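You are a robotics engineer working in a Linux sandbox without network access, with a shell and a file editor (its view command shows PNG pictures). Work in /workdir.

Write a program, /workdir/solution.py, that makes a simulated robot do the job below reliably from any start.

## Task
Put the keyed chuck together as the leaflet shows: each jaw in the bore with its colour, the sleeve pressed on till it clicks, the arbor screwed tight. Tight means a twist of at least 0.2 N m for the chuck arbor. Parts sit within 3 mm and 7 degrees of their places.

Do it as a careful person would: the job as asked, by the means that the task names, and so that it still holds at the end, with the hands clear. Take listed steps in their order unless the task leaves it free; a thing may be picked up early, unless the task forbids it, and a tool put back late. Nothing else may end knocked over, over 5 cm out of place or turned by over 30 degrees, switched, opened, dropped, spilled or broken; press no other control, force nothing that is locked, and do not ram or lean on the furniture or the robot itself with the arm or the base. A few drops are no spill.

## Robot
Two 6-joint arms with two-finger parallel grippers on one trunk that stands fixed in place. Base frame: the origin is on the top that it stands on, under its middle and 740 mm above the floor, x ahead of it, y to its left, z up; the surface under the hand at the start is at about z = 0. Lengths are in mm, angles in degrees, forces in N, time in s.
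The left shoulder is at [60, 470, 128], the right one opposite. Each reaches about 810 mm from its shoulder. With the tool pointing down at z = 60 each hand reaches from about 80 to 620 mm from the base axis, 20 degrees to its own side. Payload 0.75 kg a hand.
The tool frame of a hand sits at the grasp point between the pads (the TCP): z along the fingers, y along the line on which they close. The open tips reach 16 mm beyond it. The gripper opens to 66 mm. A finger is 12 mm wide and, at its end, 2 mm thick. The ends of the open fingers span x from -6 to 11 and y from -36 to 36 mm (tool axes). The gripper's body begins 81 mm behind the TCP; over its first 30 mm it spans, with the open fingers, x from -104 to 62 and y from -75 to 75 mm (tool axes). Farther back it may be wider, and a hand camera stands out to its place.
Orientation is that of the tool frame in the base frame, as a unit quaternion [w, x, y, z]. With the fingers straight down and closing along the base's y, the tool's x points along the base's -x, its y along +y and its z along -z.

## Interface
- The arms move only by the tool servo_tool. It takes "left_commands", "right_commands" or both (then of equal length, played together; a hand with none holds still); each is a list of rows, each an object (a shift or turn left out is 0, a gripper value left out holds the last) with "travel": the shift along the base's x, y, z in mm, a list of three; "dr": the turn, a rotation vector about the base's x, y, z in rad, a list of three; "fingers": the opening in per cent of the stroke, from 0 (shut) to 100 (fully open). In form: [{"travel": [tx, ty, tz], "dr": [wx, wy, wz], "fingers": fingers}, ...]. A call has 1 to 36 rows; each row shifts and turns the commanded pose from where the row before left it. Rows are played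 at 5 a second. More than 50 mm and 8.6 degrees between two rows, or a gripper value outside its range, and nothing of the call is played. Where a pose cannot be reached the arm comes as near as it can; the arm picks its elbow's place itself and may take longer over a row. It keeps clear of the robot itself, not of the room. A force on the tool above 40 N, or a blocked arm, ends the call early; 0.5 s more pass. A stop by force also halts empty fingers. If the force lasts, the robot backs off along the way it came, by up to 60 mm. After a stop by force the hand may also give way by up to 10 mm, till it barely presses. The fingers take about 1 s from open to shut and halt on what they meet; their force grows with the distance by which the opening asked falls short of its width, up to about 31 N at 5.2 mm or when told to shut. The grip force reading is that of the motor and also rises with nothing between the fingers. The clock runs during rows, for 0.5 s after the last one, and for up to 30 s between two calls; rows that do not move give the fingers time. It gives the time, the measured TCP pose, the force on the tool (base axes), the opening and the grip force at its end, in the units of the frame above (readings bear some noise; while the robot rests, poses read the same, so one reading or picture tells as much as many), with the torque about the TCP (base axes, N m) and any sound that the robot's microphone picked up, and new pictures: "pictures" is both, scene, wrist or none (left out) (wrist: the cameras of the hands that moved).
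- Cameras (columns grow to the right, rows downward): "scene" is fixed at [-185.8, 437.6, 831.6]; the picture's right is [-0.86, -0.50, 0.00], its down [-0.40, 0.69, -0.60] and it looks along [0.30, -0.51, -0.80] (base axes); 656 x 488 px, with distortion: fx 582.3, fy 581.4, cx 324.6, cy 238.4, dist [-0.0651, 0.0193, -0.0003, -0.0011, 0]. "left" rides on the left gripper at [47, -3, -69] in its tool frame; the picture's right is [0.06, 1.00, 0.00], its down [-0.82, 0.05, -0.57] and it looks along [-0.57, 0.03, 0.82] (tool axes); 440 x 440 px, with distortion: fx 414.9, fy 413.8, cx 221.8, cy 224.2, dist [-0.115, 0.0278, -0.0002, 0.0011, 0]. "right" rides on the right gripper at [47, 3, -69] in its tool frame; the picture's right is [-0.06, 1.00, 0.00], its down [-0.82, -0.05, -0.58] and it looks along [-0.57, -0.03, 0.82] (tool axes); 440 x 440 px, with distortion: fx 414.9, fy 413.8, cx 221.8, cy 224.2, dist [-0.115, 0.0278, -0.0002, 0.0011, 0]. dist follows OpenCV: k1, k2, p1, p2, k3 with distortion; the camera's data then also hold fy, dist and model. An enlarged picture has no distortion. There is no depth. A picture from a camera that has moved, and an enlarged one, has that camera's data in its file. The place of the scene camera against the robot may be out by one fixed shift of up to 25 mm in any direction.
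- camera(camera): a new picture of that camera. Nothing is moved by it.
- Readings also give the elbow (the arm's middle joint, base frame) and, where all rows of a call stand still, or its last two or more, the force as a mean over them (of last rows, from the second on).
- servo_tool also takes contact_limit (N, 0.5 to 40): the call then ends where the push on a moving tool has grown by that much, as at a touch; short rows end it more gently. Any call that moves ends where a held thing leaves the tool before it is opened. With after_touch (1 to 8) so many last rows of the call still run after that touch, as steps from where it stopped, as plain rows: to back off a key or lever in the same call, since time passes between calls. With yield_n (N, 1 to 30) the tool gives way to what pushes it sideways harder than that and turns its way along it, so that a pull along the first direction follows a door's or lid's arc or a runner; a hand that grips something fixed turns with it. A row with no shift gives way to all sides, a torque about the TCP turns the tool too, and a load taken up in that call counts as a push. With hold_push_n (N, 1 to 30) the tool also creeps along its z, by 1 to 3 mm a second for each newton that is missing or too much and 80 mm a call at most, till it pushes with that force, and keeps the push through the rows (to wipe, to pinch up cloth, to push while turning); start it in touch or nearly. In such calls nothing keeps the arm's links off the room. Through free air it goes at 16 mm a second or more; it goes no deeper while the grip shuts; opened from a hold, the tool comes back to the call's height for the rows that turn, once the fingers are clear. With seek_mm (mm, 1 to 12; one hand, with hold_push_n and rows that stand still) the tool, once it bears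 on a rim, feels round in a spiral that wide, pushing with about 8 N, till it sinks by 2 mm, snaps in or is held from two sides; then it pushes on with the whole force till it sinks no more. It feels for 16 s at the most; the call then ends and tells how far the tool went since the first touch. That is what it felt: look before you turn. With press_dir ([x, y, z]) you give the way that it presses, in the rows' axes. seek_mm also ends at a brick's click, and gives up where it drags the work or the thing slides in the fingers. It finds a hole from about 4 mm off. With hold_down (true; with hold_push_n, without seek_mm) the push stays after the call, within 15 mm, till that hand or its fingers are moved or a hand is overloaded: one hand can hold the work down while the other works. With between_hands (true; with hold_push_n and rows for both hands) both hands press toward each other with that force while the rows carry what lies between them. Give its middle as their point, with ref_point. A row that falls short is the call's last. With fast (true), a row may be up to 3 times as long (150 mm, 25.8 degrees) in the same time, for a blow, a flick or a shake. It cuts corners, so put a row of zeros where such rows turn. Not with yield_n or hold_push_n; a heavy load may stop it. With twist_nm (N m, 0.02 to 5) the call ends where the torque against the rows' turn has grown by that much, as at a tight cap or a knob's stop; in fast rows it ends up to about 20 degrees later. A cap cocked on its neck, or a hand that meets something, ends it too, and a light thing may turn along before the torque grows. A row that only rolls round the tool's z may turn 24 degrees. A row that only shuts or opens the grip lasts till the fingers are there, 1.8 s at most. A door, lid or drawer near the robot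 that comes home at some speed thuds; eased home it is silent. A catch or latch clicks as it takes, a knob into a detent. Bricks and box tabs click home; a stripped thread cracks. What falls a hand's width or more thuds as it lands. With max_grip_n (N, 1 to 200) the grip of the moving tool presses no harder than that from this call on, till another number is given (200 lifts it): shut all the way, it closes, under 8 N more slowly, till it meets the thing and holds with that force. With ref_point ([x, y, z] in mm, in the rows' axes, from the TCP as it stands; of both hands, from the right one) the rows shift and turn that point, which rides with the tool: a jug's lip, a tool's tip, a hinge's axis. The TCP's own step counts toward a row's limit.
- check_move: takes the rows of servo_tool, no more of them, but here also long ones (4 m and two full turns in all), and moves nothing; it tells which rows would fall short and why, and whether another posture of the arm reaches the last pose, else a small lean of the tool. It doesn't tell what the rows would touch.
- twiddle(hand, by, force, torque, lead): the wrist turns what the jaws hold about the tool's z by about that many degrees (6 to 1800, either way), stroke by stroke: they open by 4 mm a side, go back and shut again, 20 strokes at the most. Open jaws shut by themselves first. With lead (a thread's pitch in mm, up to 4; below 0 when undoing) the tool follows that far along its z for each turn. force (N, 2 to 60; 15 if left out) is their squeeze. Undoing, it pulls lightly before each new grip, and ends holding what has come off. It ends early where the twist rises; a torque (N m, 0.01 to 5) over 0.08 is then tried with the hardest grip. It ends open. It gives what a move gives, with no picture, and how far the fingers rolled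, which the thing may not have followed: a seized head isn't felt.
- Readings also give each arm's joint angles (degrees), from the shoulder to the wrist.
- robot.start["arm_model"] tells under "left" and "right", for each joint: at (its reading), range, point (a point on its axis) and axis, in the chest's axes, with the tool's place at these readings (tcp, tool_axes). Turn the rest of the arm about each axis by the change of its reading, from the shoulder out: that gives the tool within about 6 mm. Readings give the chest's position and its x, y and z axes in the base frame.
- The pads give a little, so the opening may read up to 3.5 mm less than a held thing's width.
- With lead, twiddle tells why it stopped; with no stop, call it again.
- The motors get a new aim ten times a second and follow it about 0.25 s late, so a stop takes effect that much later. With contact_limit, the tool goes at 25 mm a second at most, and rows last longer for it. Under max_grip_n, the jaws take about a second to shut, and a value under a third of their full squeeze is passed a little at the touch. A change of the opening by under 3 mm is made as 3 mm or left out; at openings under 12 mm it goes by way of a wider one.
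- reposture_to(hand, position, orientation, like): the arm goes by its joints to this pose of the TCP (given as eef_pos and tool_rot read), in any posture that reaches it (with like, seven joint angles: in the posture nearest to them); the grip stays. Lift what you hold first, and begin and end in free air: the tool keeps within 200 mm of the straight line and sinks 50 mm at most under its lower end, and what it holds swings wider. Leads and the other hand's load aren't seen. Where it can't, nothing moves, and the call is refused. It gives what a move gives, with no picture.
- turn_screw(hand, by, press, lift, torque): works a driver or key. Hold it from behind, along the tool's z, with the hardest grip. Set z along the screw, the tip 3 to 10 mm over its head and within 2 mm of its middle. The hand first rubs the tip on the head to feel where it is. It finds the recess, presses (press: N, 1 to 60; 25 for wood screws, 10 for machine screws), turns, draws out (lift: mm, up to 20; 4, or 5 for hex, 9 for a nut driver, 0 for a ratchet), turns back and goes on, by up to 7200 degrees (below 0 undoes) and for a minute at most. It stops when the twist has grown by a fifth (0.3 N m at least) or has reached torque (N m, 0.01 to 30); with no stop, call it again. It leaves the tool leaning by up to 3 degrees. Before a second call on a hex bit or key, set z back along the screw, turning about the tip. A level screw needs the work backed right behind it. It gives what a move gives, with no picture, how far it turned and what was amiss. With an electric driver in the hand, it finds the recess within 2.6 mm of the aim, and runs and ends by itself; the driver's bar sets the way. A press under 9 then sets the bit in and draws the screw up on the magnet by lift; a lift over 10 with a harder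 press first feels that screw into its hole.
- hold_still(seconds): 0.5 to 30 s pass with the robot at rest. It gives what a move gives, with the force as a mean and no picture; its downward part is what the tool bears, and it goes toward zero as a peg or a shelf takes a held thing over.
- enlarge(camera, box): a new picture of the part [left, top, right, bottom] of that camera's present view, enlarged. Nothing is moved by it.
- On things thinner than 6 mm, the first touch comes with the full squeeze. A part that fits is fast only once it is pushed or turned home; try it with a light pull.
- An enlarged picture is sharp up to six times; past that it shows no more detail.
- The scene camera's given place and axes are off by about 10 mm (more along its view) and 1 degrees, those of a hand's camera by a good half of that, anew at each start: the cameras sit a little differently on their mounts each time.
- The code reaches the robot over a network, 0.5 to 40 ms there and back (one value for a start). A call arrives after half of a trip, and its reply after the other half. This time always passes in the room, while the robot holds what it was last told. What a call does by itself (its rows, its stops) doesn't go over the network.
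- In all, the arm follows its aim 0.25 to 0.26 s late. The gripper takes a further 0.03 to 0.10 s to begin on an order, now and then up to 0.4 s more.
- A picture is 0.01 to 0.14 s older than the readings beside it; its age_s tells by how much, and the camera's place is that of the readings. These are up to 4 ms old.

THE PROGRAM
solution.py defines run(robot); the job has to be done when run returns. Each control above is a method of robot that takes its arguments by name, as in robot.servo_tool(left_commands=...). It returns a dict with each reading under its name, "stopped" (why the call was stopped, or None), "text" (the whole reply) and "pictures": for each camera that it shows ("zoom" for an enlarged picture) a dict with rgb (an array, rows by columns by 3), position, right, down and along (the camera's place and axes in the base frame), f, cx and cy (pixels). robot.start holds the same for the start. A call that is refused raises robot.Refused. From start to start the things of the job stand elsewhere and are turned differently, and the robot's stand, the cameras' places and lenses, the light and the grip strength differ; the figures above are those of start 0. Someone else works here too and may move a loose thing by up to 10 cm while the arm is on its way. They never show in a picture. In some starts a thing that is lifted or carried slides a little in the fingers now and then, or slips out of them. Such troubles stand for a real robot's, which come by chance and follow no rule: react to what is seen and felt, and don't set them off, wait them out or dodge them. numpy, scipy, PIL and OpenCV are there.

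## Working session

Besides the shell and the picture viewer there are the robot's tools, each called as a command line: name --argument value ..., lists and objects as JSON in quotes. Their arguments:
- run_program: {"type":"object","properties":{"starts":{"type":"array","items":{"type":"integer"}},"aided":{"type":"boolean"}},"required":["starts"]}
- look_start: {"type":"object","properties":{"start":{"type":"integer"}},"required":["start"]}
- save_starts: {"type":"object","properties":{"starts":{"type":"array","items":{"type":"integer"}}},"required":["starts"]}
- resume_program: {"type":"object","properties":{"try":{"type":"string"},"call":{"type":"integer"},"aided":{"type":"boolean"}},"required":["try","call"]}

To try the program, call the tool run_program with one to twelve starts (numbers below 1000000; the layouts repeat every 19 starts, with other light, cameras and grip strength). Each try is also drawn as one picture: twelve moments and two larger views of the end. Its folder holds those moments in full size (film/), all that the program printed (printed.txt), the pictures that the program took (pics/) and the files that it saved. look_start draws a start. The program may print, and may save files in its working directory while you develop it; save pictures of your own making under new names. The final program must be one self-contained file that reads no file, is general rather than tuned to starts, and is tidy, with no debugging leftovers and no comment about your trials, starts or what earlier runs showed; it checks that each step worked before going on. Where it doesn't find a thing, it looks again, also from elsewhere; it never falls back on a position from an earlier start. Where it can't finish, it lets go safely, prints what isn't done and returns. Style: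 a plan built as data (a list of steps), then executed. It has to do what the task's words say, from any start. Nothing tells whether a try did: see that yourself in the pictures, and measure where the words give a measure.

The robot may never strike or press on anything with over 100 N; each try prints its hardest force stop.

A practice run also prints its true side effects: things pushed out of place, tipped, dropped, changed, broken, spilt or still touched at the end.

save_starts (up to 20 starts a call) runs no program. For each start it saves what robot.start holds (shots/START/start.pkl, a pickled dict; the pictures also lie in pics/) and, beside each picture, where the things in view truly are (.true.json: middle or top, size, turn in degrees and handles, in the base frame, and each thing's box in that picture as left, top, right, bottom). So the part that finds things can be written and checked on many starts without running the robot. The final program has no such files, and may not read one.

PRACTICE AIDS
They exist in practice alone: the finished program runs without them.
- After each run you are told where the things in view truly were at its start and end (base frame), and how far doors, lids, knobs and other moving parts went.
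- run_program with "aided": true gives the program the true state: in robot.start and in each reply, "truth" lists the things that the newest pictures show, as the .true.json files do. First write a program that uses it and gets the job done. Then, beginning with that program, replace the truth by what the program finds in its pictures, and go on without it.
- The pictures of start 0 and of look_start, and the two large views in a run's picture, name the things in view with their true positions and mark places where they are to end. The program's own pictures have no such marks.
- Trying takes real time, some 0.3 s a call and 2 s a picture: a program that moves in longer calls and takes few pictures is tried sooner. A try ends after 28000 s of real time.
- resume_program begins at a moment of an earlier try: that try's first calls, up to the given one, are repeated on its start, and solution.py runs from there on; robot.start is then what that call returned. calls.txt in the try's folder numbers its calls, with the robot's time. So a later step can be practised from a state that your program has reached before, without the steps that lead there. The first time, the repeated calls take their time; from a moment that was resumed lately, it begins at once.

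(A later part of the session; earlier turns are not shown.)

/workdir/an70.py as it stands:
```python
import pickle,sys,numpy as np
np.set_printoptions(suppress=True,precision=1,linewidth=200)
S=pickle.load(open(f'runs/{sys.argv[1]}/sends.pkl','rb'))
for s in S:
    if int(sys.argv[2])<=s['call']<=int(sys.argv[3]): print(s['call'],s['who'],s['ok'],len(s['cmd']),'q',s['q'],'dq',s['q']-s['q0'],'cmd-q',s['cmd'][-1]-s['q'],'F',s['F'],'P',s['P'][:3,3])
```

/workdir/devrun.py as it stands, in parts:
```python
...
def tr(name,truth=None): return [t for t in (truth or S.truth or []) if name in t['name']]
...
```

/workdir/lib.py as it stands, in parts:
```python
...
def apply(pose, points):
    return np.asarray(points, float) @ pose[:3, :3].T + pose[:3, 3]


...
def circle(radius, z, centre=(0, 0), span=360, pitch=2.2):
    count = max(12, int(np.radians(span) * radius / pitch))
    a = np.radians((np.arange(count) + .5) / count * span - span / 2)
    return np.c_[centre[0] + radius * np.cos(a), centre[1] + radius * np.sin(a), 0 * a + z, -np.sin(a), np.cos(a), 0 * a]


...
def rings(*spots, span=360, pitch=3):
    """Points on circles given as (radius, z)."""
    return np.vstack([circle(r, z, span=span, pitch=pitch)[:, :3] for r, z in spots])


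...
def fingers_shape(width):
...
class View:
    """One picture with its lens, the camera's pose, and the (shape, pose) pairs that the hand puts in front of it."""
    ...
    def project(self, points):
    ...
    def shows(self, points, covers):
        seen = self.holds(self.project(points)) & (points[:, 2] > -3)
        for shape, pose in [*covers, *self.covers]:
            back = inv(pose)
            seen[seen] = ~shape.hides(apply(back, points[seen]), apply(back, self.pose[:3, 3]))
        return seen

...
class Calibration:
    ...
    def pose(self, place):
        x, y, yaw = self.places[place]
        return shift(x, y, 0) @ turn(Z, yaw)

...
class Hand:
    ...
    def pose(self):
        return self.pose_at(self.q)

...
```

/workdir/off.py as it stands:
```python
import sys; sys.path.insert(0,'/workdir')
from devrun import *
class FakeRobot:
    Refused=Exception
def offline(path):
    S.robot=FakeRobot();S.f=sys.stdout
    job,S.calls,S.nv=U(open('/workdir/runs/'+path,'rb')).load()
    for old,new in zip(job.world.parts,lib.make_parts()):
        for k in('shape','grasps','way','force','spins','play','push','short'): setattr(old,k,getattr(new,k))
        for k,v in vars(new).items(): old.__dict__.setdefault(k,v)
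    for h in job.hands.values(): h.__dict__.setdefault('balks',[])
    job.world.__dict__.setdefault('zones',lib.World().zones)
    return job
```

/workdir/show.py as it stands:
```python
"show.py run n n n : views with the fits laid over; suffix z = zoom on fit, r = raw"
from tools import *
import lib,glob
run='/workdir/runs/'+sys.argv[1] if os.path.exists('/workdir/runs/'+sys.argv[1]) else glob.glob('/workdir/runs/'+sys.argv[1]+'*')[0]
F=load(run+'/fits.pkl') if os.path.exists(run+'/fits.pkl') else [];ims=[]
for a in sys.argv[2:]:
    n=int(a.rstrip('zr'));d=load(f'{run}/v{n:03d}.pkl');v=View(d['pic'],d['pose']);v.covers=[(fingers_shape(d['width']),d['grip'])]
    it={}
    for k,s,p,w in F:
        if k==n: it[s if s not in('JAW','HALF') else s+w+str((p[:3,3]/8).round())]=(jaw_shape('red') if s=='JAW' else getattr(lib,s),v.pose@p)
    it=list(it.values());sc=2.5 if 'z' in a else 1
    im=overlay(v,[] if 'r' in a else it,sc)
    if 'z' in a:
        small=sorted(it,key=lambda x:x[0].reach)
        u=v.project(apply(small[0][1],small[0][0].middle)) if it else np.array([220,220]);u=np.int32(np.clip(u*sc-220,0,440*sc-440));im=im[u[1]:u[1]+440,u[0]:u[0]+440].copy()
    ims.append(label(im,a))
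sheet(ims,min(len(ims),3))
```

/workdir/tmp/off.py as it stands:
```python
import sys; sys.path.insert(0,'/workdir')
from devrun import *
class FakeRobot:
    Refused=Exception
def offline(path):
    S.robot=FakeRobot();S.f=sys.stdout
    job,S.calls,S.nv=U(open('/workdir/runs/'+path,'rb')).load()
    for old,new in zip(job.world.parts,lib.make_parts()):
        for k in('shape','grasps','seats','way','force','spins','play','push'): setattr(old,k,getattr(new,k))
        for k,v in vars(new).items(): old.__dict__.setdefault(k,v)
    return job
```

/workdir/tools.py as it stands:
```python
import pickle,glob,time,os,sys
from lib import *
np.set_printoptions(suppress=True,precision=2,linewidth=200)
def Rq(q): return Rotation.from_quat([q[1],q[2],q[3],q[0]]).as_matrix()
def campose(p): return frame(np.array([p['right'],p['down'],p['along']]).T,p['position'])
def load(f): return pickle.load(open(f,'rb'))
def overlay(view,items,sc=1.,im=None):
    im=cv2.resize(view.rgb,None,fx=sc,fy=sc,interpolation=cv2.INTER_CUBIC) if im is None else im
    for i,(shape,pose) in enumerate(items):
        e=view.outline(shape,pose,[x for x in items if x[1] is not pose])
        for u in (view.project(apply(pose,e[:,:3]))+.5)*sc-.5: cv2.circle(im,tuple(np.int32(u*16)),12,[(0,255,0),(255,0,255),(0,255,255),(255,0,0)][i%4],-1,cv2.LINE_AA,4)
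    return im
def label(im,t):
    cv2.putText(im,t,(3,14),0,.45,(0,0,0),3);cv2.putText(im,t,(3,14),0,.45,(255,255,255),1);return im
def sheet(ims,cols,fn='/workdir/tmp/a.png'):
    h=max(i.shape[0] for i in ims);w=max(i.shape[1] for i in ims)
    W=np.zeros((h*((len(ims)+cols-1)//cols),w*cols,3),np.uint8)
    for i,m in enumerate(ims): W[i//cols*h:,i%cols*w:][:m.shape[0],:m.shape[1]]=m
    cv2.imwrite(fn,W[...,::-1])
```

```bash
cd /workdir; python show.py 070_start125 318r 319r 320 321r 322r 323
```

```text
(no output)
```

View /workdir/tmp/a.png

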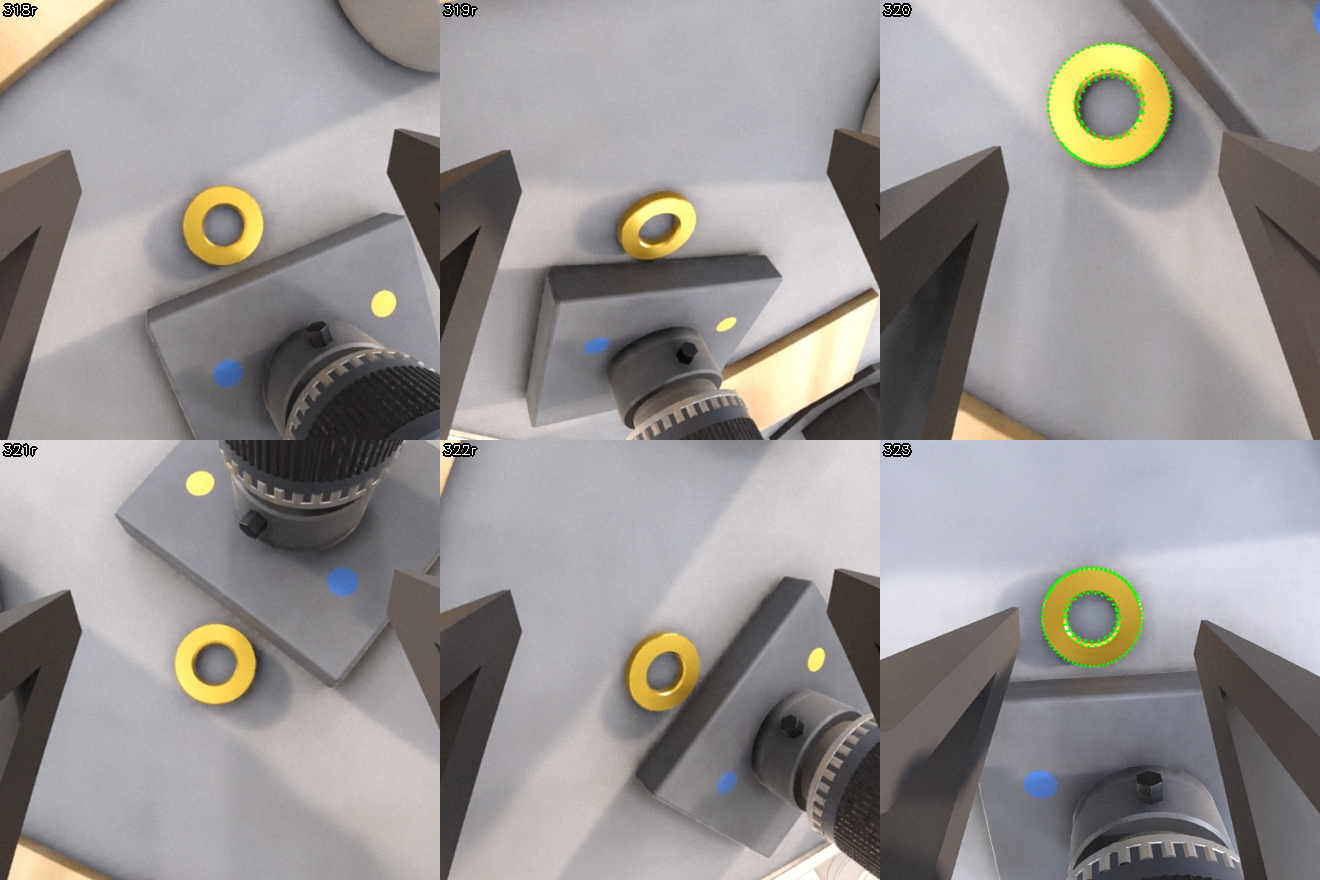

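```bash
cd /workdir; awk '/DROP red/{f=1} /STEP yellow/{f=0} f' runs/070_start122/out.txt | grep  "MOVE\|settle\|squeezed\|TROUBLE\|fit pick\|found" | cut -c1-170 | uniq | head -70; awk '/DROP blue/{f=1} f' runs/070_start122/out.txt | grep  "MOVE\|TROUBLE\|fit check\|found\|CHECK" | cut -c1-170 | uniq | head -24
```

```text
[90 237s] TROUBLE the left arm was stopped: injected drop
[108 258s]    found JAW 0.50 [170. -15.   4.] t90; 0.22 [182.   7.  23.] t108; 0.14 [200.   4.   9.] t74;
[108 258s]    found JAW 0.50 [170. -15.   4.] t90; 0.32 [266. 182.   4.] t91; 0.25 [235. 146.  12.] t94;
[113 287s]    found JAW 0.54 [171. -14.   3.] t90;
[113 287s]    found JAW 0.44 [171. -15.   5.] t94; 0.15 [157.  -4.  26.] t85;
[113 287s]    found JAW 0.43 [171. -15.   4.] t91; 0.16 [156.  -5.  25.] t90;
[113 287s]    MOVE 11.1 right [196.8  -6.4  16.7] lean37@15 y-75 w 9 rest None from [144.5 -20.7   4.4] t90@15 x162
[117 310s]    fit pick JAW v[48] sh0.69 p0.99 n144 d[-1.  -2.3  1.4] r[-0.1  0.2  0. ]
[120 315s]    settle [-0.   1.   5.1] -> [ 0.7  0.6 -0.8] 0.6deg in 2
[123 319s]    settle [-4.7  0.2 -3.9] -> [-4.3  1.9 -0. ] 1.9deg in 2
[125 322s] TROUBLE the fingers did not close properly on the red jaw
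[133 343s]    found JAW 0.53 [171. -14.   3.] t91;
[133 343s]    found JAW 0.53 [171. -14.   3.] t90;
[133 343s]    found JAW 0.54 [171. -14.   3.] t90;
[133 343s]    MOVE 14.2 right [197.   -6.7  16.6] lean38@15 y-75 w 9 rest None from [144.7 -21.1   4.6] t90@15 x15
[137 364s]    fit pick JAW v[51] sh0.68 p0.99 n145 d[-1.2 -2.   1.3] r[ 0.1 -0.2 -0. ]
[141 370s]    settle [0.  0.5 4.8] -> [ 0.2  1.  -2.2] 0.4deg in 3
[144 374s]    settle [-5.8 -0.5 -3.3] -> [-3.9  1.9 -0.1] 2.1deg in 2
[146 377s] TROUBLE the fingers did not close properly on the red jaw
[154 398s]    found JAW 0.50 [171. -15.   4.] t87;
[154 398s]    found JAW 0.53 [171. -16.   8.] t94; 0.14 [186.  -3.  12.] t58;
[154 398s]    found JAW 0.49 [170. -15.   5.] t89; 0.12 [179.   5.  16.] t116;
[154 398s]    MOVE 18.0 right [195.4  -7.3  18. ] lean42@20 y-70 w 9 rest None from [145.7 -25.4   8.4] t94@20 x32
[159 433s]    fit pick JAW v[54] sh0.42 p0.96 n144 d[-0.6 -1.   0.7] r[ 0.3 -1.2 -1.2]
[164 440s]    settle [-1.7  0.2  4.5] -> [ 0.6  1.4 -1.8] 0.7deg in 4
[167 445s]    settle [-4.1  0.2 -5.2] -> [-3.9  2.8  1.8] 1.7deg in 2
[169 448s] TROUBLE the fingers did not close properly on the red jaw
[177 469s]    found JAW 0.55 [171. -16.   7.] t94;
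[177 469s]    found JAW 0.45 [171. -15.   4.] t92; 0.20 [155.  -8.  24.] t95;
[177 469s]    found JAW 0.47 [170. -15.   4.] t90; 0.23 [155.  -8.  24.] t90;
[177 469s]    MOVE 18.9 right [197.1  -6.9  16.6] lean41@19 y-71 w 9 rest None from [145.3 -25.    7.8] t94@19 x34
[182 507s]    fit pick JAW v[57] sh0.50 p0.96 n134 d[-0.9 -1.2  1.1] r[ 0.2 -0.8 -0.9]
[184 511s]    settle [-0.7  1.   2.5] -> [0.3 0.1 1.5] 0.6deg in 1
[187 515s]    settle [-4.5  1.2 -1.9] -> [-4.4  1.3 -0.4] 1.9deg in 2
[189 518s] TROUBLE the fingers did not close properly on the red jaw
[197 539s]    found JAW 0.56 [171. -16.   6.] t93;
[197 539s]    found JAW 0.54 [171. -14.   4.] t88;
[197 539s]    found JAW 0.53 [171. -15.   4.] t90;
[197 539s]    MOVE 22.0 right [197.2  -6.7  16.5] lean40@19 y-71 w 9 rest None from [145.3 -24.5   7. ] t93@19 x36
[201 577s]    fit pick JAW v[60] sh0.45 p0.97 n144 d[-0.8 -1.4  1.5] r[-0.1  0.1 -0.7]
[203 582s]    settle [-0.6  1.1  7.4] -> [-0.   0.   0.2] 0.6deg in 1
[207 587s]    settle [-5.   0.9 -3.3] -> [-5.   1.9 -0. ] 0.9deg in 3
[209 590s] TROUBLE the fingers did not close properly on the red jaw
[217 611s]    found JAW 0.53 [171. -15.   3.] t89;
[217 611s]    found JAW 0.50 [171. -15.   3.] t90; 0.11 [175. -23.   8.] t80;
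[217 611s]    found JAW 0.46 [171. -16.   4.] t90; 0.11 [175. -23.   8.] t78;
[217 611s]    MOVE 20.6 right [195.1  -9.4  18.4] lean38@6 y-71 w 9 rest None from [145.2 -23.7   4.2] t89@19 x150
[222 652s]    fit pick JAW v[63] sh0.51 p0.99 n142 d[-0.7 -1.8  1. ] r[-0.1  0.2 -0.6]
[225 657s]    settle [-0.3 -0.3  4.3] -> [ 0.1 -0.1  1.2] 0.3deg in 2
[227 661s]    settle [-1.8 -0.5 -0.1] -> [-0.9  0.  -0.4] 0.8deg in 1
[228 662s]    squeezed 8.10 33.30 [194.9 -11.5  19.5] lean39@4 y-72 q [  61.   46.   67.   33.   90. -150.]
[234 680s]    settle [1.  0.8 0.3] -> [1.  0.8 0.3] 0.3deg in 0
[236 683s]    settle [-0.9  0.2  0.3] -> [-0.9  0.2  0.3] 0.1deg in 0
[239 687s]    settle [-1.1  0.6  0.1] -> [-0.8 -0.2 -0.3] 0.7deg in 2
[359 965s] TROUBLE the left arm was stopped: injected drop
[361 967s] CHECKPOINT 361
[377 986s]    found JAW 0.31 [ 70. -22.  11.] t87; 0.24 [57. 11. 18.] t120; 0.19 [79. -1.  7.] t76;
[377 986s]    found JAW 0.35 [294. 119.   4.] t89; 0.31 [ 70. -22.  11.] t87; 0.24 [57. 11. 18.] t120;
[382 1018s]    fit check_board JAW_BOARD v[110, 111] sh0.68 p0.50 n72 d[ 1.2  1.3 -0.8] r[0.  0.  0.1]
[382 1018s]    found JAW 0.27 [295. 110.   8.] t90;
[382 1018s]    found JAW 0.31 [293. 109.  20.] t90; 0.24 [293. 125.   8.] t89;
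[382 1018s]    found JAW 0.27 [299. 110.  13.] t90; 0.16 [293. 125.  10.] t102;
[386 1030s]    fit check_board JAW_BOARD v[112, 113] sh0.81 p0.50 n147 d[ 0.5  1.  -0.5] r[0.  0.  0.2]
[386 1030s]    found JAW 0.29 [295. 110.   7.] t90;
[386 1030s]    found JAW 0.26 [294. 121.   7.] t90; 0.23 [290. 109.  14.] t91;
[386 1030s]    found JAW 0.30 [295. 121.   5.] t91; 0.23 [290. 109.  14.] t90;
[386 1030s] TROUBLE no hand can take the blue jaw
[388 1062s] CHECKPOINT 388
[392 1070s]    fit check_board JAW_BOARD v[114, 115] sh0.76 p0.50 n61 d[ 0.7  0.7 -0.5] r[-0.   0.   0.2]
[392 1070s]    found JAW 0.31 [294. 119.   6.] t90;
[392 1070s]    found JAW 0.25 [296.  98.  16.] t78; 0.24 [297. 124.  13.] t108;
[392 1070s]    found JAW 0.25 [296.  98.  17.] t78; 0.19 [296. 124.  15.] t116;
[396 1084s]    fit check_board JAW_BOARD v[116, 117] sh0.55 p0.50 n132 d[ 0.4 -8.2 -0.8] r[ 0.  -0.   0.4]
[396 1084s]    found JAW 0.36 [294. 119.   5.] t90;
[396 1084s]    found JAW 0.31 [294. 119.   7.] t91; 0.25 [293. 110.  10.] t89;
[396 1084s]    found JAW 0.29 [297. 110.   4.] t90; 0.20 [293. 120.   7.] t79;
[396 1084s] TROUBLE no hand can take the blue jaw
[398 1115s] CHECKPOINT 398
```

```bash
cd /workdir; python show.py 070_start122 47r 48 63 110 111 117; python an70.py 070_start122 116 126; grep -n "found JAW" runs/070_start122/out.txt | tail -22 | cut -c1-150
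```

```text
116 go True 29 q [  61.5   52.9   49.3   28.7  103.1 -136.5] dq [  43.4   82.9  -63.4   24.6   -3.1 -151.6] cmd-q [-0.   0.1 -0.1  0.2  0.1  0.1] F [-8.4, -15.1, -0.1] P [210.5   3.7  40.6]
118 pick True 8 q [  62.2   51.8   55.1   28.9   99.3 -137.4] dq [ 0.6 -1.1  5.8  0.2 -3.9 -0.9] cmd-q [ 0.1 -0.5 -0.1  0.   0.2 -0.2] F [-3.5, -5.7, -3.3] P [199.4  -2.1  23.2]
119 settle True 4 q [  62.2   51.5   54.6   28.8   99.3 -137.4] dq [ 0.  -0.3 -0.5 -0.1  0.1  0. ] cmd-q [-0.  -0.3  0.5  0.1 -0.1 -0. ] F [9.0, 16.2, -2.6] P [200.4  -0.1  27.3]
120 settle True 4 q [  62.2   51.5   54.7   29.2  100.1 -137.6] dq [-0.  -0.   0.   0.4  0.8 -0.3] cmd-q [ 0.   0.  -0.  -0.2 -0.3  0.1] F [0.2, 2.0, -2.7] P [198.7  -1.8  29.1]
121 pick True 7 q [  62.4   50.4   58.1   28.8   96.9 -138.8] dq [ 0.2 -1.2  3.4 -0.4 -3.2 -1.1] cmd-q [ 0.5  0.3  0.3  0.1 -0.2  0.4] F [10.0, 16.0, 2.2] P [195.8  -3.7  21.2]
122 settle True 4 q [  61.9   50.    59.9   30.    95.5 -138.8] dq [-0.5 -0.4  1.8  1.1 -1.4  0. ] cmd-q [ 0.5  0.4 -0.6  0.1  0.5 -0. ] F [5.5, 3.0, 0.1] P [195.7  -5.3  17.3]
123 settle True 1 q [  61.9   49.9   60.1   29.9   95.4 -138.7] dq [ 0.  -0.1  0.2 -0.1 -0.1  0.1] cmd-q [-0.   0.1 -0.2  0.1  0.1 -0.1] F [12.1, 14.8, 2.0] P [195.7  -5.4  17.4]
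125 withdraw True 8 q [  60.9   50.5   54.1   29.8  100.5 -137. ] dq [-0.9  0.6 -6.  -0.2  5.2  1.7] cmd-q [-0.5  0.6 -1.1  0.1  0.7 -0.1] F [-3.4, -5.0, -0.6] P [208.8  -1.5  41. ]
126 recover True 1 q [ 18.1 -30.4 113.    1.7 108.1  19. ] dq [-0.1  0.1 -0.1  0.1 -0.1  0.1] cmd-q [ 0.1 -0.1  0.1 -0.1  0.1 -0.1] F [-1.4, 0.1, -1.1] P [210.7 414.8 259.4]
741:[883 2453s]    found JAW 0.31 [ 242. -240.    4.] t90; 0.31 [ 241. -254.    4.] t90;
749:[887 2467s]    found JAW 0.30 [ 242. -239.    4.] t90;
750:[887 2467s]    found JAW 0.30 [ 242. -239.    4.] t90;
751:[887 2467s]    found JAW 0.29 [ 242. -239.    4.] t90;
759:[891 2479s]    found JAW 0.26 [ 242. -247.   11.] t98;
760:[891 2479s]    found JAW 0.32 [ 242. -243.    6.] t87; 0.32 [ 241. -256.    6.] t90;
761:[891 2479s]    found JAW 0.32 [ 241. -256.    5.] t90; 0.32 [ 242. -243.    5.] t90;
769:[895 2494s]    found JAW 0.20 [ 242. -247.   10.] t95;
770:[895 2494s]    found JAW 0.27 [ 241. -256.    3.] t91; 0.25 [ 243. -232.    3.] t91;
771:[895 2494s]    found JAW 0.27 [ 241. -256.    4.] t90; 0.24 [ 243. -231.    4.] t90;
779:[913 2531s]    found JAW 0.23 [ 69. -22.   9.] t99; 0.13 [123.  22.  20.] t95; 0.12 [115.  60.  12.] t65;
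780:[913 2531s]    found JAW 0.30 [297.  97.   7.] t90; 0.25 [309.  -5.   8.] t89; 0.23 [ 69. -22.   9.] t99;
783:[937 2585s]    found JAW 0.27 [269. 292.  22.] t90; 0.21 [269. 284.  23.] t88; 0.20 [144. 396.  19.] t90;
784:[937 2585s]    found JAW 0.30 [293. 117.   6.] t102; 0.29 [265. 171.   3.] t89; 0.28 [297.  97.   7.] t91;
786:[957 2638s]    found JAW 0.31 [271. 274.  18.] t115; 0.30 [272. 299.  19.] t103; 0.22 [164. 452.   2.] t90;
787:[957 2638s]    found JAW 0.34 [269. 220.  21.] t101; 0.29 [271. 274.  27.] t98; 0.28 [271. 300.   6.] t89;
789:[961 2666s]    found JAW 0.19 [264. 198.  18.] t106;
790:[961 2666s]    found JAW 0.35 [266. 210.   8.] t89; 0.25 [268. 242.   6.] t91;
791:[961 2666s]    found JAW 0.29 [267. 205.   5.] t90; 0.25 [269. 242.   5.] t90;
799:[965 2681s]    found JAW 0.15 [263. 199.  19.] t102;
800:[965 2681s]    found JAW 0.22 [267. 217.  11.] t90; 0.18 [267. 242.  11.] t93;
801:[965 2681s]    found JAW 0.19 [267. 242.  12.] t91; 0.18 [267. 205.  11.] t100;
```

View /workdir/tmp/a.png

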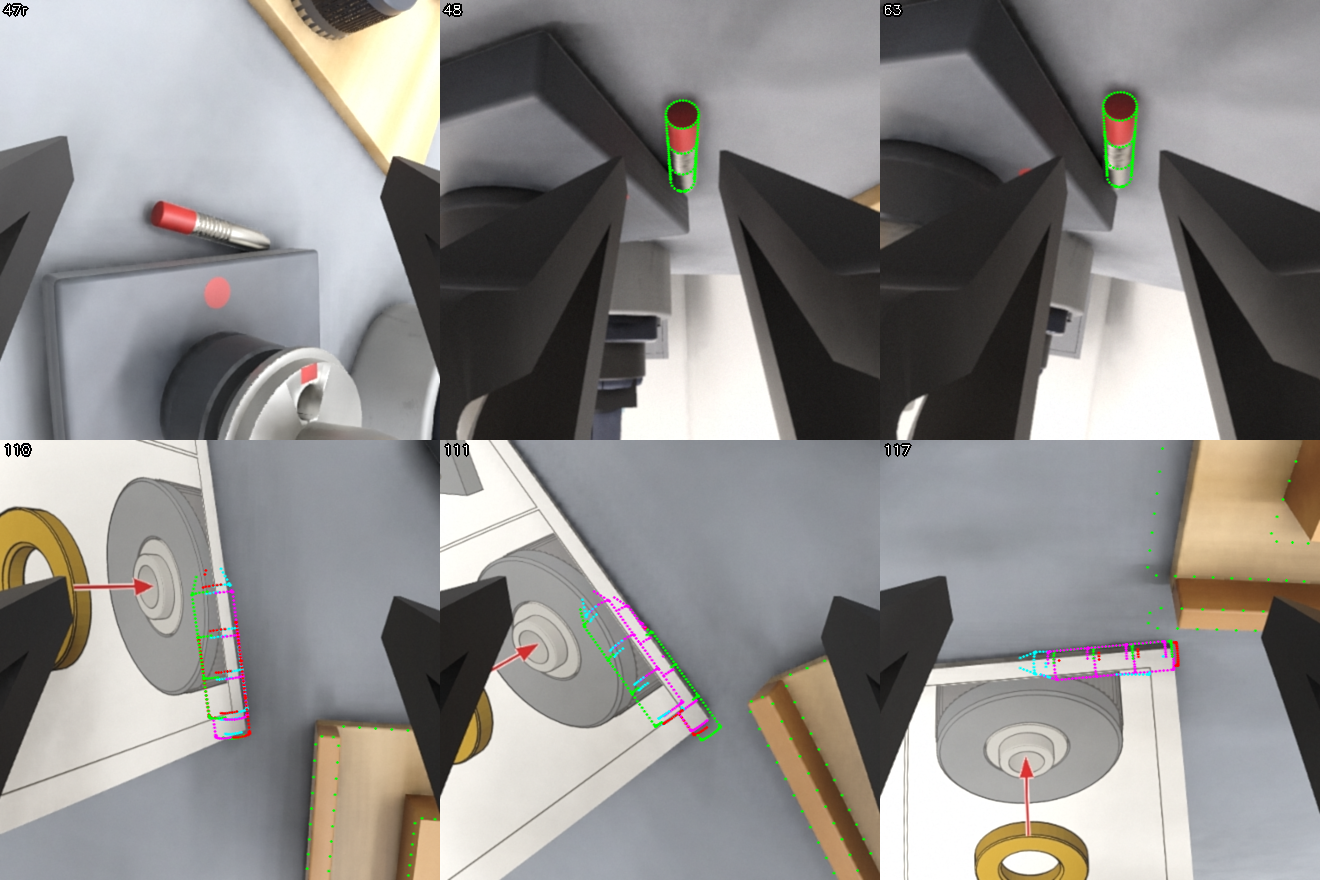

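```bash
cd /workdir; grep -n "skin\|def \|^[A-Z]" src/b_shapes.py | cut -c1-190; cat tools.py | head -40
```

```text
7:def circle(radius, z, centre=(0, 0), span=360, pitch=2.2):
13:def line(a, b, pitch=2.2):
19:def polygon(corners, pitch=2.2):
23:def rectangle(x0, x1, y0, y1, z, pitch=2.2):
27:def lattice(*ranges):
31:def rings(*spots, span=360, pitch=3):
36:def placed(pose, edges):
43:    def __init__(self, profile, cut=None):
51:    def distance(self, p):
58:    def points(self):
65:    def __init__(self, x0, x1, y0, y1, z0, z1):
68:    def distance(self, p):
72:    def points(self, pitch=18):
80:    def __init__(self, faces):
84:    def distance(self, p):
91:    `skin` lists points by their paint; `grain` holds edges that are there in kind but not in a known place.
94:    def __init__(self, curves, walls, solids, middle, reach, skin=None, grain=()):
96:        self.walls, self.solids, self.skin = walls, solids, skin or {}
101:    def points(self):
104:    def distance(self, points):
107:    def edges(self, eye):
118:    def hides(self, points, eye):
135:STAND_TOP, FLANGE, COLLAR, SHOULDER, SPIGOT = 19.85, 56.8, 62.0, 95.85, 100.5
136:BORE_RADIUS, BORE_LEAN, DOT_RADIUS = 13.65, 13.5, 39.1
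137:PITCH = 1
138:BORES = {'red': 90, 'yellow': 210, 'blue': 330}
141:def body_shape():
144:    skin = {}
149:        skin[colour] = apply(turn(Z, azimuth), rings((3, STAND_TOP)) + X * DOT_RADIUS)
154:    return Shape(curves, walls, solids, (0, 0, 25), 80, skin)
157:def jaw_shape(colour):
161:    skin = {colour: rings((2, 54), (4.5, 51), (4.5, 47), (4.5, 42)), 'grey': rings((4.5, 34), (4.5, 28))}
162:    return Shape(curves, walls, [solid], (0, 0, 27), 28, skin)
165:NUT_PROFILE, NUT_SPAN = [(19.4, 0), (24.5, 0), (24.5, 8.3), (23.6, 10), (21.9, 10)], 176.8
168:def half_shape():
171:    skin = {'yellow': rings((22.7, 10), (22, 0), (24.5, 4), (20.6, 4.8), span=170, pitch=4)}
172:    return Shape(curves, [(24.5, 0, 24.5, 8.3)], [Lathe(NUT_PROFILE, .6)], (12.5, 0, 5), 28, skin)
175:def sleeve_shape():
179:    skin = {'grey': rings((16, 39), (23, 39), pitch=8), 'dark': rings((27.3, 12), (27.3, 26), pitch=10)}
180:    return Shape(curves, [(27.4, 5, 27.4, 37)], [solid], (0, 0, 19.5), 34, skin)
183:def ring_shape():
189:def arbor_shape():
195:    skin = {'grey': rings((13, 18), (13, 26), (6, 40), (6, 58), (9.5, 30), pitch=6)}
196:    return Shape(curves, walls, [solid], (0, 0, 33), 35, skin, grain)
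199:def board_shape(fitting, holes, peg=()):
206:def leaflet_shape():
212:def finger_corners(width, depth, side):
218:def fingers_shape(width):
229:def hand_points(width):
240:TIP = 16
241:BODY, HALF, SLEEVE, RING, ARBOR = body_shape(), half_shape(), sleeve_shape(), ring_shape(), arbor_shape()
242:LEAFLET = leaflet_shape()
243:JAW_BOARD = board_shape((-70, 70, 30, 60, 0, 31), [])
244:SLEEVE_BOARD = board_shape((-5, 25, 30, 60, 0, 25), [(10, 45)], [Block(40, 56, -48, -32, 0, 16.5), Block(43, 53, -45, -35, 0, 22)])
import pickle,glob,time,os,sys
from lib import *
np.set_printoptions(suppress=True,precision=2,linewidth=200)
def Rq(q): return Rotation.from_quat([q[1],q[2],q[3],q[0]]).as_matrix()
def campose(p): return frame(np.array([p['right'],p['down'],p['along']]).T,p['position'])
def load(f): return pickle.load(open(f,'rb'))
def overlay(view,items,sc=1.,im=None):
    im=cv2.resize(view.rgb,None,fx=sc,fy=sc,interpolation=cv2.INTER_CUBIC) if im is None else im
    for i,(shape,pose) in enumerate(items):
        e=view.outline(shape,pose,[x for x in items if x[1] is not pose])
        for u in (view.project(apply(pose,e[:,:3]))+.5)*sc-.5: cv2.circle(im,tuple(np.int32(u*16)),12,[(0,255,0),(255,0,255),(0,255,255),(255,0,0)][i%4],-1,cv2.LINE_AA,4)
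    return im
def label(im,t):
    cv2.putText(im,t,(3,14),0,.45,(0,0,0),3);cv2.putText(im,t,(3,14),0,.45,(255,255,255),1);return im
def sheet(ims,cols,fn='/workdir/tmp/a.png'):
    h=max(i.shape[0] for i in ims);w=max(i.shape[1] for i in ims)
    W=np.zeros((h*((len(ims)+cols-1)//cols),w*cols,3),np.uint8)
    for i,m in enumerate(ims): W[i//cols*h:,i%cols*w:][:m.shape[0],:m.shape[1]]=m
    cv2.imwrite(fn,W[...,::-1])
```

```bash
cd /workdir; cat > an82.py <<'EOF'
from off import *
ims=[]
for run in('070_start122','070_start126','070_start118'):
    C=[]
    for f in sorted(glob.glob(f'runs/{run}/v*.pkl'))[20:]:
        d=load(f);v=View(d['pic'],d['pose']);v.covers=[(fingers_shape(d['width']),d['grip'])]
        pts=rings((52,0),(52,42),pitch=8);pts=pts[pts[:,0]>0]
        C.append((v.shows(pts,[]).sum()-norm(v.pose[:3,3])/40,f,v,d))
    C.sort(key=lambda c:-c[0])
    for c,f,v,d in C[:2]:
        im=v.rgb.copy()
        for p in np.int32(v.project(rings((52,0),(52,42),(36,42),(36,120),pitch=5))): cv2.circle(im,tuple(p),1,(255,0,0),-1)
        ims.append(label(im,f[-21:]))
        job=offline(sorted(glob.glob(f'runs/{run}/ck_1*'))[0][5:]);print(f,job.world.body[:3,3].round(1),tr('chuck body',d['truth']))
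sheet(ims,3)
EOF
python an82.py | cut -c1-200
```

```text
runs/070_start122/v270.pkl [147.5  42.1   0. ] [{'name': 'chuck body on its stand', 'centre': [147.0, 43.0, 50.0], 'size': [110.0, 100.0, 100.0], 'yaw': -147.0, 'tilt': 0, 'foot_top_z': [0.0, 101.0]}]
runs/070_start122/v125.pkl [147.5  42.1   0. ] [{'name': 'chuck body on its stand', 'centre': [147.0, 43.0, 50.0], 'size': [110.0, 100.0, 100.0], 'yaw': -147.0, 'tilt': 0, 'foot_top_z': [0.0, 101.0]}]
runs/070_start126/v197.pkl [186.7   8.6   0. ] [{'name': 'chuck body on its stand', 'centre': [188.0, 10.0, 50.0], 'size': [110.0, 100.0, 100.0], 'yaw': -9.0, 'tilt': 0, 'foot_top_z': [0.0, 101.0]}]
runs/070_start126/v155.pkl [186.7   8.6   0. ] [{'name': 'chuck body on its stand', 'centre': [188.0, 10.0, 50.0], 'size': [110.0, 100.0, 100.0], 'yaw': -9.0, 'tilt': 0, 'foot_top_z': [0.0, 101.0]}]
runs/070_start118/v076.pkl [158.9  12.6   0. ] [{'name': 'chuck body on its stand', 'centre': [160.0, 9.0, 50.0], 'size': [110.0, 100.0, 100.0], 'yaw': 68.0, 'tilt': 0, 'foot_top_z': [0.0, 101.0]}]
runs/070_start118/v038.pkl [158.9  12.6   0. ] [{'name': 'chuck body on its stand', 'centre': [160.0, 9.0, 50.0], 'size': [110.0, 100.0, 100.0], 'yaw': 68.0, 'tilt': 0, 'foot_top_z': [0.0, 101.0]}]
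```

View /workdir/tmp/a.png

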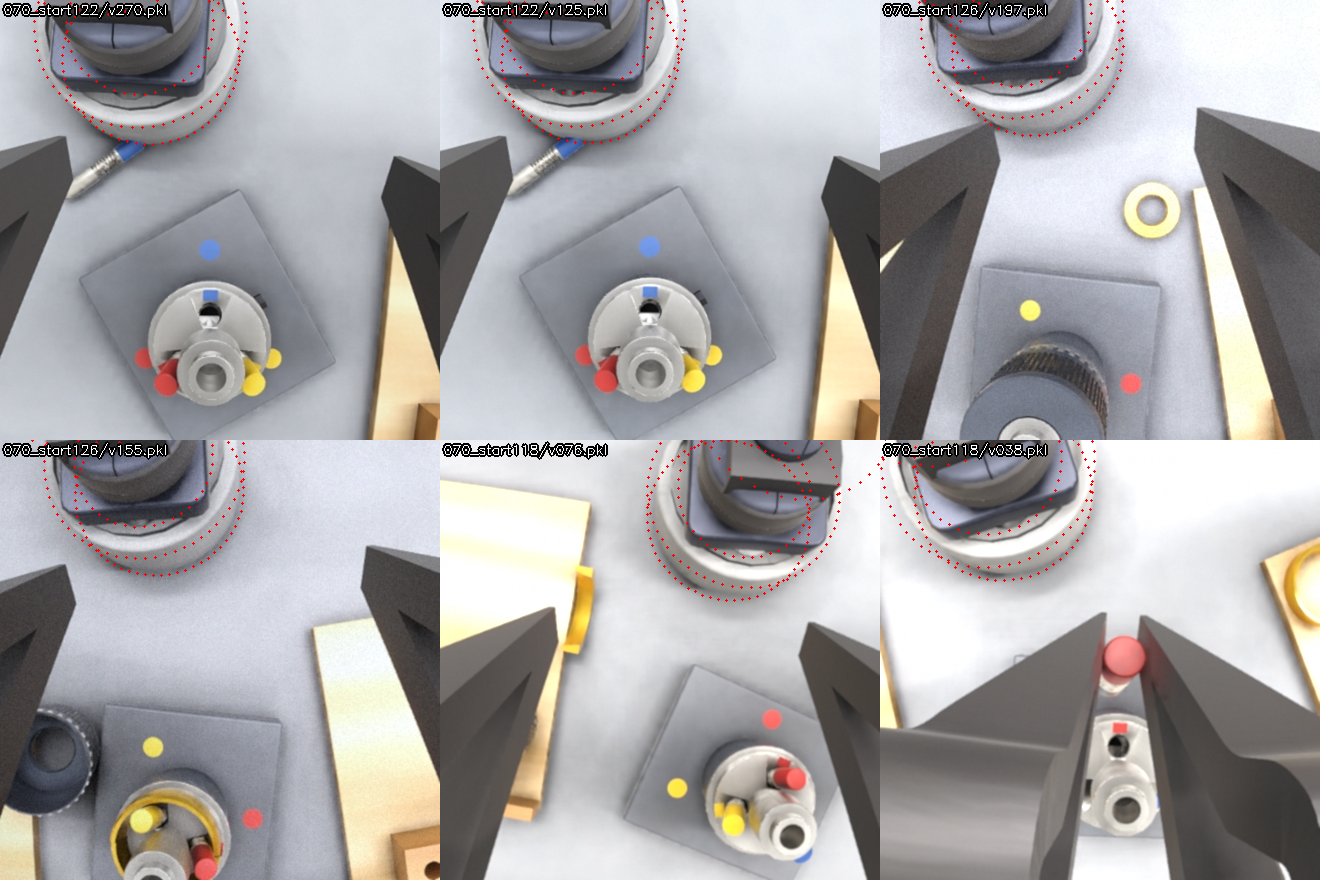

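```bash
cd /workdir; for r in 125 126 127 128; do echo == $r; awk '/DROP sleeve/{f=1} /STEP click/{f=0} f' runs/070_start$r/out.txt | grep  "MOVE\|found SLEEVE\|TROUBLE\|fit pick\|NEWHOLD\|check_board\|squeezed 5" | cut -c1-150 | uniq | head -30; done; sed -n 175,182p src/b_shapes.py
```

```text
== 125
[664 1687s] TROUBLE the right arm was stopped: injected drop
[704 1768s]    found SLEEVE 0.72 [ 85. -65.  24.] t8; 0.11 [288. 131.  25.] t17; 0.07 [313. -38.  28.] t96;
[708 1783s]    fit check_board SLEEVE_BOARD v[265, 266] sh0.90 p0.50 n47 d[ 0.3 -0.2 -0.2] r[-0.  -0.   0.1]
[708 1783s]    found SLEEVE 0.82 [ 85. -66.  24.] t10;
[708 1783s]    MOVE 2.3 right [ 89.9 -67.1  37.5] lean35@-28 y50 w 55 rest None from [ 83.8 -68.7   4.5] t10@70 x-3
[711 1789s]    fit pick SLEEVE v[267] sh0.71 p0.83 n195 d[-0.5  0.   0.3] r[ 0.7  1.2 -0.2]
[716 1797s]    squeezed 54.20 33.10 [ 90.4 -67.7  37.9] lean37@-28 y50 q [ 69.  18. 114.  45.  53.  80.]
[719 1804s] TROUBLE the right arm was stopped: stopped in row 5 (right hand): the held thing left the tool; the commanded pose is now the measured one
[745 1843s]    found SLEEVE 0.51 [ 204. -103.   19.] t1; 0.28 [ 198. -101.   22.] t3; 0.11 [288. 132.  25.] t19;
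[745 1843s]    found SLEEVE 0.53 [ 204. -103.   19.] t2; 0.26 [ 212. -110.   27.] t15; 0.24 [201. -94.  20.] t5;
[749 1872s]    fit check_board SLEEVE_BOARD v[281, 282] sh0.75 p0.50 n196 d[ 0.3 -0.6 -0.4] r[0. 0. 0.]
[749 1872s]    found SLEEVE 0.51 [ 204. -103.   20.] t1;
[749 1872s]    found SLEEVE 0.53 [ 204. -103.   20.] t1; 0.22 [ 203. -109.   19.] t177;
[749 1872s]    found SLEEVE 0.52 [ 204. -103.   20.] t1; 0.21 [ 203. -109.   19.] t179;
[749 1872s]    MOVE 1.3 right [ 206.5 -100.5   34.2] lean22@50 y140 w 55 rest None from [ 204.3 -103.2   -0.1] t0@-130 x0
[752 1885s]    fit pick SLEEVE v[283] sh0.56 p0.94 n145 d[-0.   0.5  1. ] r[-0.1 -0.   0. ]
[756 1892s]    squeezed 53.90 32.80 [206.7 -99.5  35. ] lean23@51 y140 q [67. 32. 85.  3. 84. 14.]
[758 1894s]    NEWHOLD 8.97 16.13
[767 1913s]    NEWHOLD 14.60 36.28
[774 1927s] TROUBLE the sleeve cannot be fitted as it is held
[778 1934s]    NEWHOLD 1.49 3.35
[802 1984s]    fit check_board SLEEVE_BOARD v[293, 294] sh0.76 p0.50 n58 d[ 1.2  0.2 -0. ] r[ 0.  -0.   0.1]
[802 1984s]    found SLEEVE 0.47 [ 262. -280.   27.] t91;
[802 1984s]    found SLEEVE 0.56 [ 262. -280.   28.] t92; 0.30 [ 253. -280.   32.] t84;
[802 1984s]    found SLEEVE 0.56 [ 262. -280.   28.] t91; 0.18 [ 244. -277.   28.] t90;
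[802 1984s]    MOVE 4.9 right [ 273.3 -280.    35.1] lean31@-1 y-91 w 55 rest None from [ 242.6 -279.7   28. ] t91@-1 x-0
[806 1998s]    fit pick SLEEVE v[295] sh0.74 p0.73 n214 d[0.1 0.3 1. ] r[ 0.  -1.   0.4]
[809 2004s]    squeezed 53.90 32.40 [ 273.8 -279.    35.8] lean31@-0 y-90 q [  32.   15.  115.   14.   75. -157.]
[814 2018s]    NEWHOLD 3.67 0.37
== 126
[430 1023s] TROUBLE the right arm was stopped: injected drop
[456 1061s]    found SLEEVE 0.46 [154. -65.  23.] t13; 0.14 [ 226. -110.   34.] t91; 0.13 [157. -53.  35.] t88;
[456 1061s]    found SLEEVE 0.46 [154. -65.  23.] t13; 0.36 [116. 102.  34.] t98; 0.15 [161. -38.  48.] t89;
[460 1091s]    fit check_board SLEEVE_BOARD v[156, 157] sh0.85 p0.50 n113 d[-0.3 -0.3 -0.3] r[ 0. -0. -0.]
[460 1091s]    found SLEEVE 0.46 [154. -66.  24.] t14;
[460 1091s]    found SLEEVE 0.52 [153. -66.  25.] t15; 0.17 [159. -48.  48.] t89;
[460 1091s]    found SLEEVE 0.52 [153. -66.  25.] t15; 0.17 [157. -58.  40.] t179;
[460 1091s]    MOVE 1.7 right [154.4 -66.2  40.5] lean17@-54 y19 w 55 rest None from [152.8 -70.7   6.7] t15@90 x-96
[463 1104s]    fit pick SLEEVE v[158] sh0.57 p0.98 n144 d[ 0.9 -0.3  0.1] r[ 0.2  0.1 -0. ]
[468 1112s]    squeezed 54.60 27.60 [155.1 -65.9  40.1] lean17@-57 y19 q [ 68.  13. 113.  25.  45. 133.]
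[480 1134s]    NEWHOLD 15.88 36.99
[489 1152s]    NEWHOLD 4.79 12.70
[494 1162s]    NEWHOLD 1.47 3.79
[501 1178s]    NEWHOLD 11.46 27.43
[504 1184s] TROUBLE the sleeve cannot be fitted as it is held
[531 1240s]    fit check_board SLEEVE_BOARD v[172, 173] sh0.80 p0.50 n49 d[ 0.3 -0.6  0. ] r[-0.  -0.   0.1]
[531 1240s]    found SLEEVE 0.51 [ 288. -356.   27.] t93;
[531 1240s]    found SLEEVE 0.68 [ 289. -356.   27.] t90; 0.18 [ 296. -347.   27.] t87;
[531 1240s]    MOVE 6.5 right [ 302.3 -357.5   33.4] lean46@-10 y90 w 55 rest None from [ 269.9 -356.6   27.2] t90@0 x-89
[534 1248s]    fit pick SLEEVE v[174] sh0.80 p0.77 n182 d[-0.1 -0.1  0.8] r[0.  0.2 0.2]
[538 1255s]    squeezed 54.20 27.50 [ 303.  -357.8   34.1] lean46@-9 y90 q [ 11.  24. 110.  22.  90.   5.]
== 127
[481 1122s] TROUBLE the right arm was stopped: injected drop
[507 1164s]    found SLEEVE 0.52 [79. 47. 19.] t1; 0.20 [88. 46. 25.] t1; 0.18 [85. 36. 28.] t89;
[511 1194s]    fit check_board JAW_BOARD v[172, 173] sh0.94 p0.50 n80 d[-0.2  0.5  0.1] r[ 0.  -0.   0.3]
[511 1194s]    found SLEEVE 0.50 [79. 47. 19.] t3;
[511 1194s]    found SLEEVE 0.53 [79. 46. 20.] t0;
[511 1194s]    found SLEEVE 0.53 [79. 47. 20.] t0;
[511 1194s]    MOVE 3.5 left [82.4 49.4 33.6] lean30@40 y130 w 55 rest None from [78.9 46.5 -0.2] t0@83 x0
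[515 1208s]    fit pick SLEEVE v[174] sh0.53 p0.98 n161 d[1.1 0.5 0.3] r[-0.1 -0.3 -0. ]
[519 1215s]    squeezed 54.20 30.50 [83.7 49.1 34.4] lean30@40 y130 q [ 73.  16. 115.  43.  45.  85.]
[531 1237s]    NEWHOLD 4.08 5.37
[538 1249s]    NEWHOLD 11.29 1.63
[559 1294s]    NEWHOLD 17.19 31.07
[568 1314s]    NEWHOLD 18.01 31.32
[580 1345s]    NEWHOLD 4.78 20.29
[591 1366s]    NEWHOLD 10.70 29.14
[596 1377s] TROUBLE the sleeve cannot be fitted as it is held
[599 1384s]    NEWHOLD 0.33 2.78
[630 1451s]    fit check_board JAW_BOARD v[203, 204] sh0.86 p0.50 n186 d[-0.8  0.6 -0.7] r[ 0.  -0.   0.1]
[630 1451s]    found SLEEVE 0.44 [271. 381.  28.] t90;
[630 1451s]    found SLEEVE 0.66 [271. 381.  27.] t90;
[630 1451s]    MOVE 2.9 left [283.3 387.   32.8] lean53@22 y-60 w 55 rest None from [254.1 371.3  27.3] t90@30 x-61
[633 1458s]    fit pick SLEEVE v[205] sh0.64 p0.77 n200 d[ 0.5  0.3 -0.1] r[ 0.3 -0.6  0.2]
[636 1463s]    squeezed 54.80 31.00 [283.3 387.1  32.6] lean52@22 y-60 q [   3.   22.  116.   22.   92. -151.]
== 128
[454 1066s] TROUBLE the right arm was stopped: injected drop
[480 1108s]    found SLEEVE 0.35 [132.  89.  17.] t3; 0.24 [134.  81.  25.] t89; 0.11 [313.  58.  36.] t88;
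[480 1108s]    found SLEEVE 0.35 [132.  89.  17.] t3; 0.29 [139.  86.  26.] t92; 0.17 [134.  80.  27.] t88;
[484 1136s]    fit check_board JAW_BOARD v[164, 165] sh0.62 p0.50 n112 d[-1.2  2.1  0.8] r[-0.  -0.  -0.4]
[484 1136s]    found SLEEVE 0.24 [133.  91.  18.] t4;
[484 1136s]    found SLEEVE 0.33 [133.  90.  20.] t2; 0.15 [139.  91.  27.] t3;
[484 1136s]    found SLEEVE 0.39 [133.  90.  20.] t1; 0.14 [140.  92.  28.] t0;
[488 1150s]    fit check_board JAW_BOARD v[166, 167] sh0.73 p0.50 n122 d[-0.7  1.8  0.4] r[-0.  -0.  -0.5]
[488 1150s]    found SLEEVE 0.21 [133.  91.  18.] t4;
[488 1150s]    found SLEEVE 0.28 [127.  97.  19.] t178; 0.17 [143.  91.  18.] t3;
[488 1150s]    found SLEEVE 0.30 [127.  97.  19.] t178; 0.11 [143.  90.  27.] t17;
[513 1190s]    fit check_board JAW_BOARD v[168, 169, 170, 171, 172, 173, 174, 175, 176, 177, 178, 179] sh0.81 p0.50 n1249 d[-1.4  1.8  0.5] r[ 0.  -0.
[513 1190s]    found SLEEVE 0.46 [129.  92.  26.] t16; 0.16 [116.  77.  29.] t86; 0.11 [ 29. 394.  21.] t176;
[513 1190s]    found SLEEVE 0.46 [129.  92.  26.] t16; 0.23 [143.  97.  39.] t86; 0.16 [323. 242.  26.] t102;
[518 1228s]    fit check_board JAW_BOARD v[180, 181] sh0.69 p0.50 n119 d[-1.1  1.9  1. ] r[-0.  -0.  -0.4]
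[518 1228s]    found SLEEVE 0.24 [129.  92.  27.] t14;
[518 1228s]    found SLEEVE 0.26 [131.  87.  19.] t2;
[518 1228s]    found SLEEVE 0.28 [131.  87.  20.] t1;
[522 1236s]    fit check_board JAW_BOARD v[182, 183] sh0.73 p0.50 n114 d[-0.5  1.6  0.5] r[ 0.   0.  -0.5]
[522 1236s]    found SLEEVE 0.34 [129.  92.  26.] t15;
[522 1236s]    found SLEEVE 0.26 [126.  94.  19.] t3;
[522 1236s]    found SLEEVE 0.26 [126.  95.  19.] t1;
[522 1236s]    MOVE 1.2 left [130.3  94.7  41.2] lean17@31 y81 w 55 rest None from [131.5  87.8   7.4] t15@122 x-35
[526 1254s]    fit pick SLEEVE v[184] sh0.44 p0.98 n146 d[-0.8  0.4 -0.2] r[-0.  -0.1  0. ]
[529 1260s]    squeezed 55.00 31.00 [129.8  95.5  40.2] lean17@32 y82 q [ 70.  12. 114.  25.  51.  48.]
[531 1261s]    NEWHOLD 9.32 14.69
[538 1276s]    NEWHOLD 19.31 32.78
[560 1323s] TROUBLE the sleeve slipped out of the fingers
[568 1335s] TROUBLE the sleeve is not on the chuck
[596 1387s]    found SLEEVE 0.28 [272. -66.  29.] t89; 0.28 [274. -67.  29.] t85; 0.16 [ 279. -104.   33.] t7;
def sleeve_shape():
    curves = [circle(27.2, 37.9, pitch=3), circle(26.25, 39, pitch=3), circle(12.4, 39, pitch=1.5), circle(27.2, 0, pitch=6),
              circle(24.9, 0, pitch=6)]
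    solid = Lathe([(24.9, 0), (27.3, 0), (27.3, 37.9), (26.25, 39), (12.4, 39), (12.4, 36), (24.9, 36)])
    skin = {'grey': rings((16, 39), (23, 39), pitch=8), 'dark': rings((27.3, 12), (27.3, 26), pitch=10)}
    return Shape(curves, [(27.4, 5, 27.4, 37)], [solid], (0, 0, 19.5), 34, skin)
```

```bash
cd /workdir; cat > an83.py <<'EOF'
from off import *
ims=[]
for run,ns in(('070_start125',(281,282,283)),('070_start126',(156,157)),('070_start127',(172,173)),('070_start128',(164,165)),('067_start96',(157,158)),('070_start125',(266,))):
    F=load(f'runs/{run}/fits.pkl')
    for n in ns:
        d=load(f'runs/{run}/v{n:03d}.pkl');v=View(d['pic'],d['pose']);p=[v.pose@p for k,s,p,w in F if k==n and s=='SLEEVE'][-1]
        u=np.int32(np.clip(v.project(apply(p,SLEEVE.middle))-120,0,200));ims.append(label(cv2.resize(v.rgb[u[1]:u[1]+240,u[0]:u[0]+240],None,fx=1.4,fy=1.4,interpolation=cv2.INTER_CUBIC),f'{run} {n}'))
sheet(ims,4)
EOF
python an83.py
```

```text
(no output)
```

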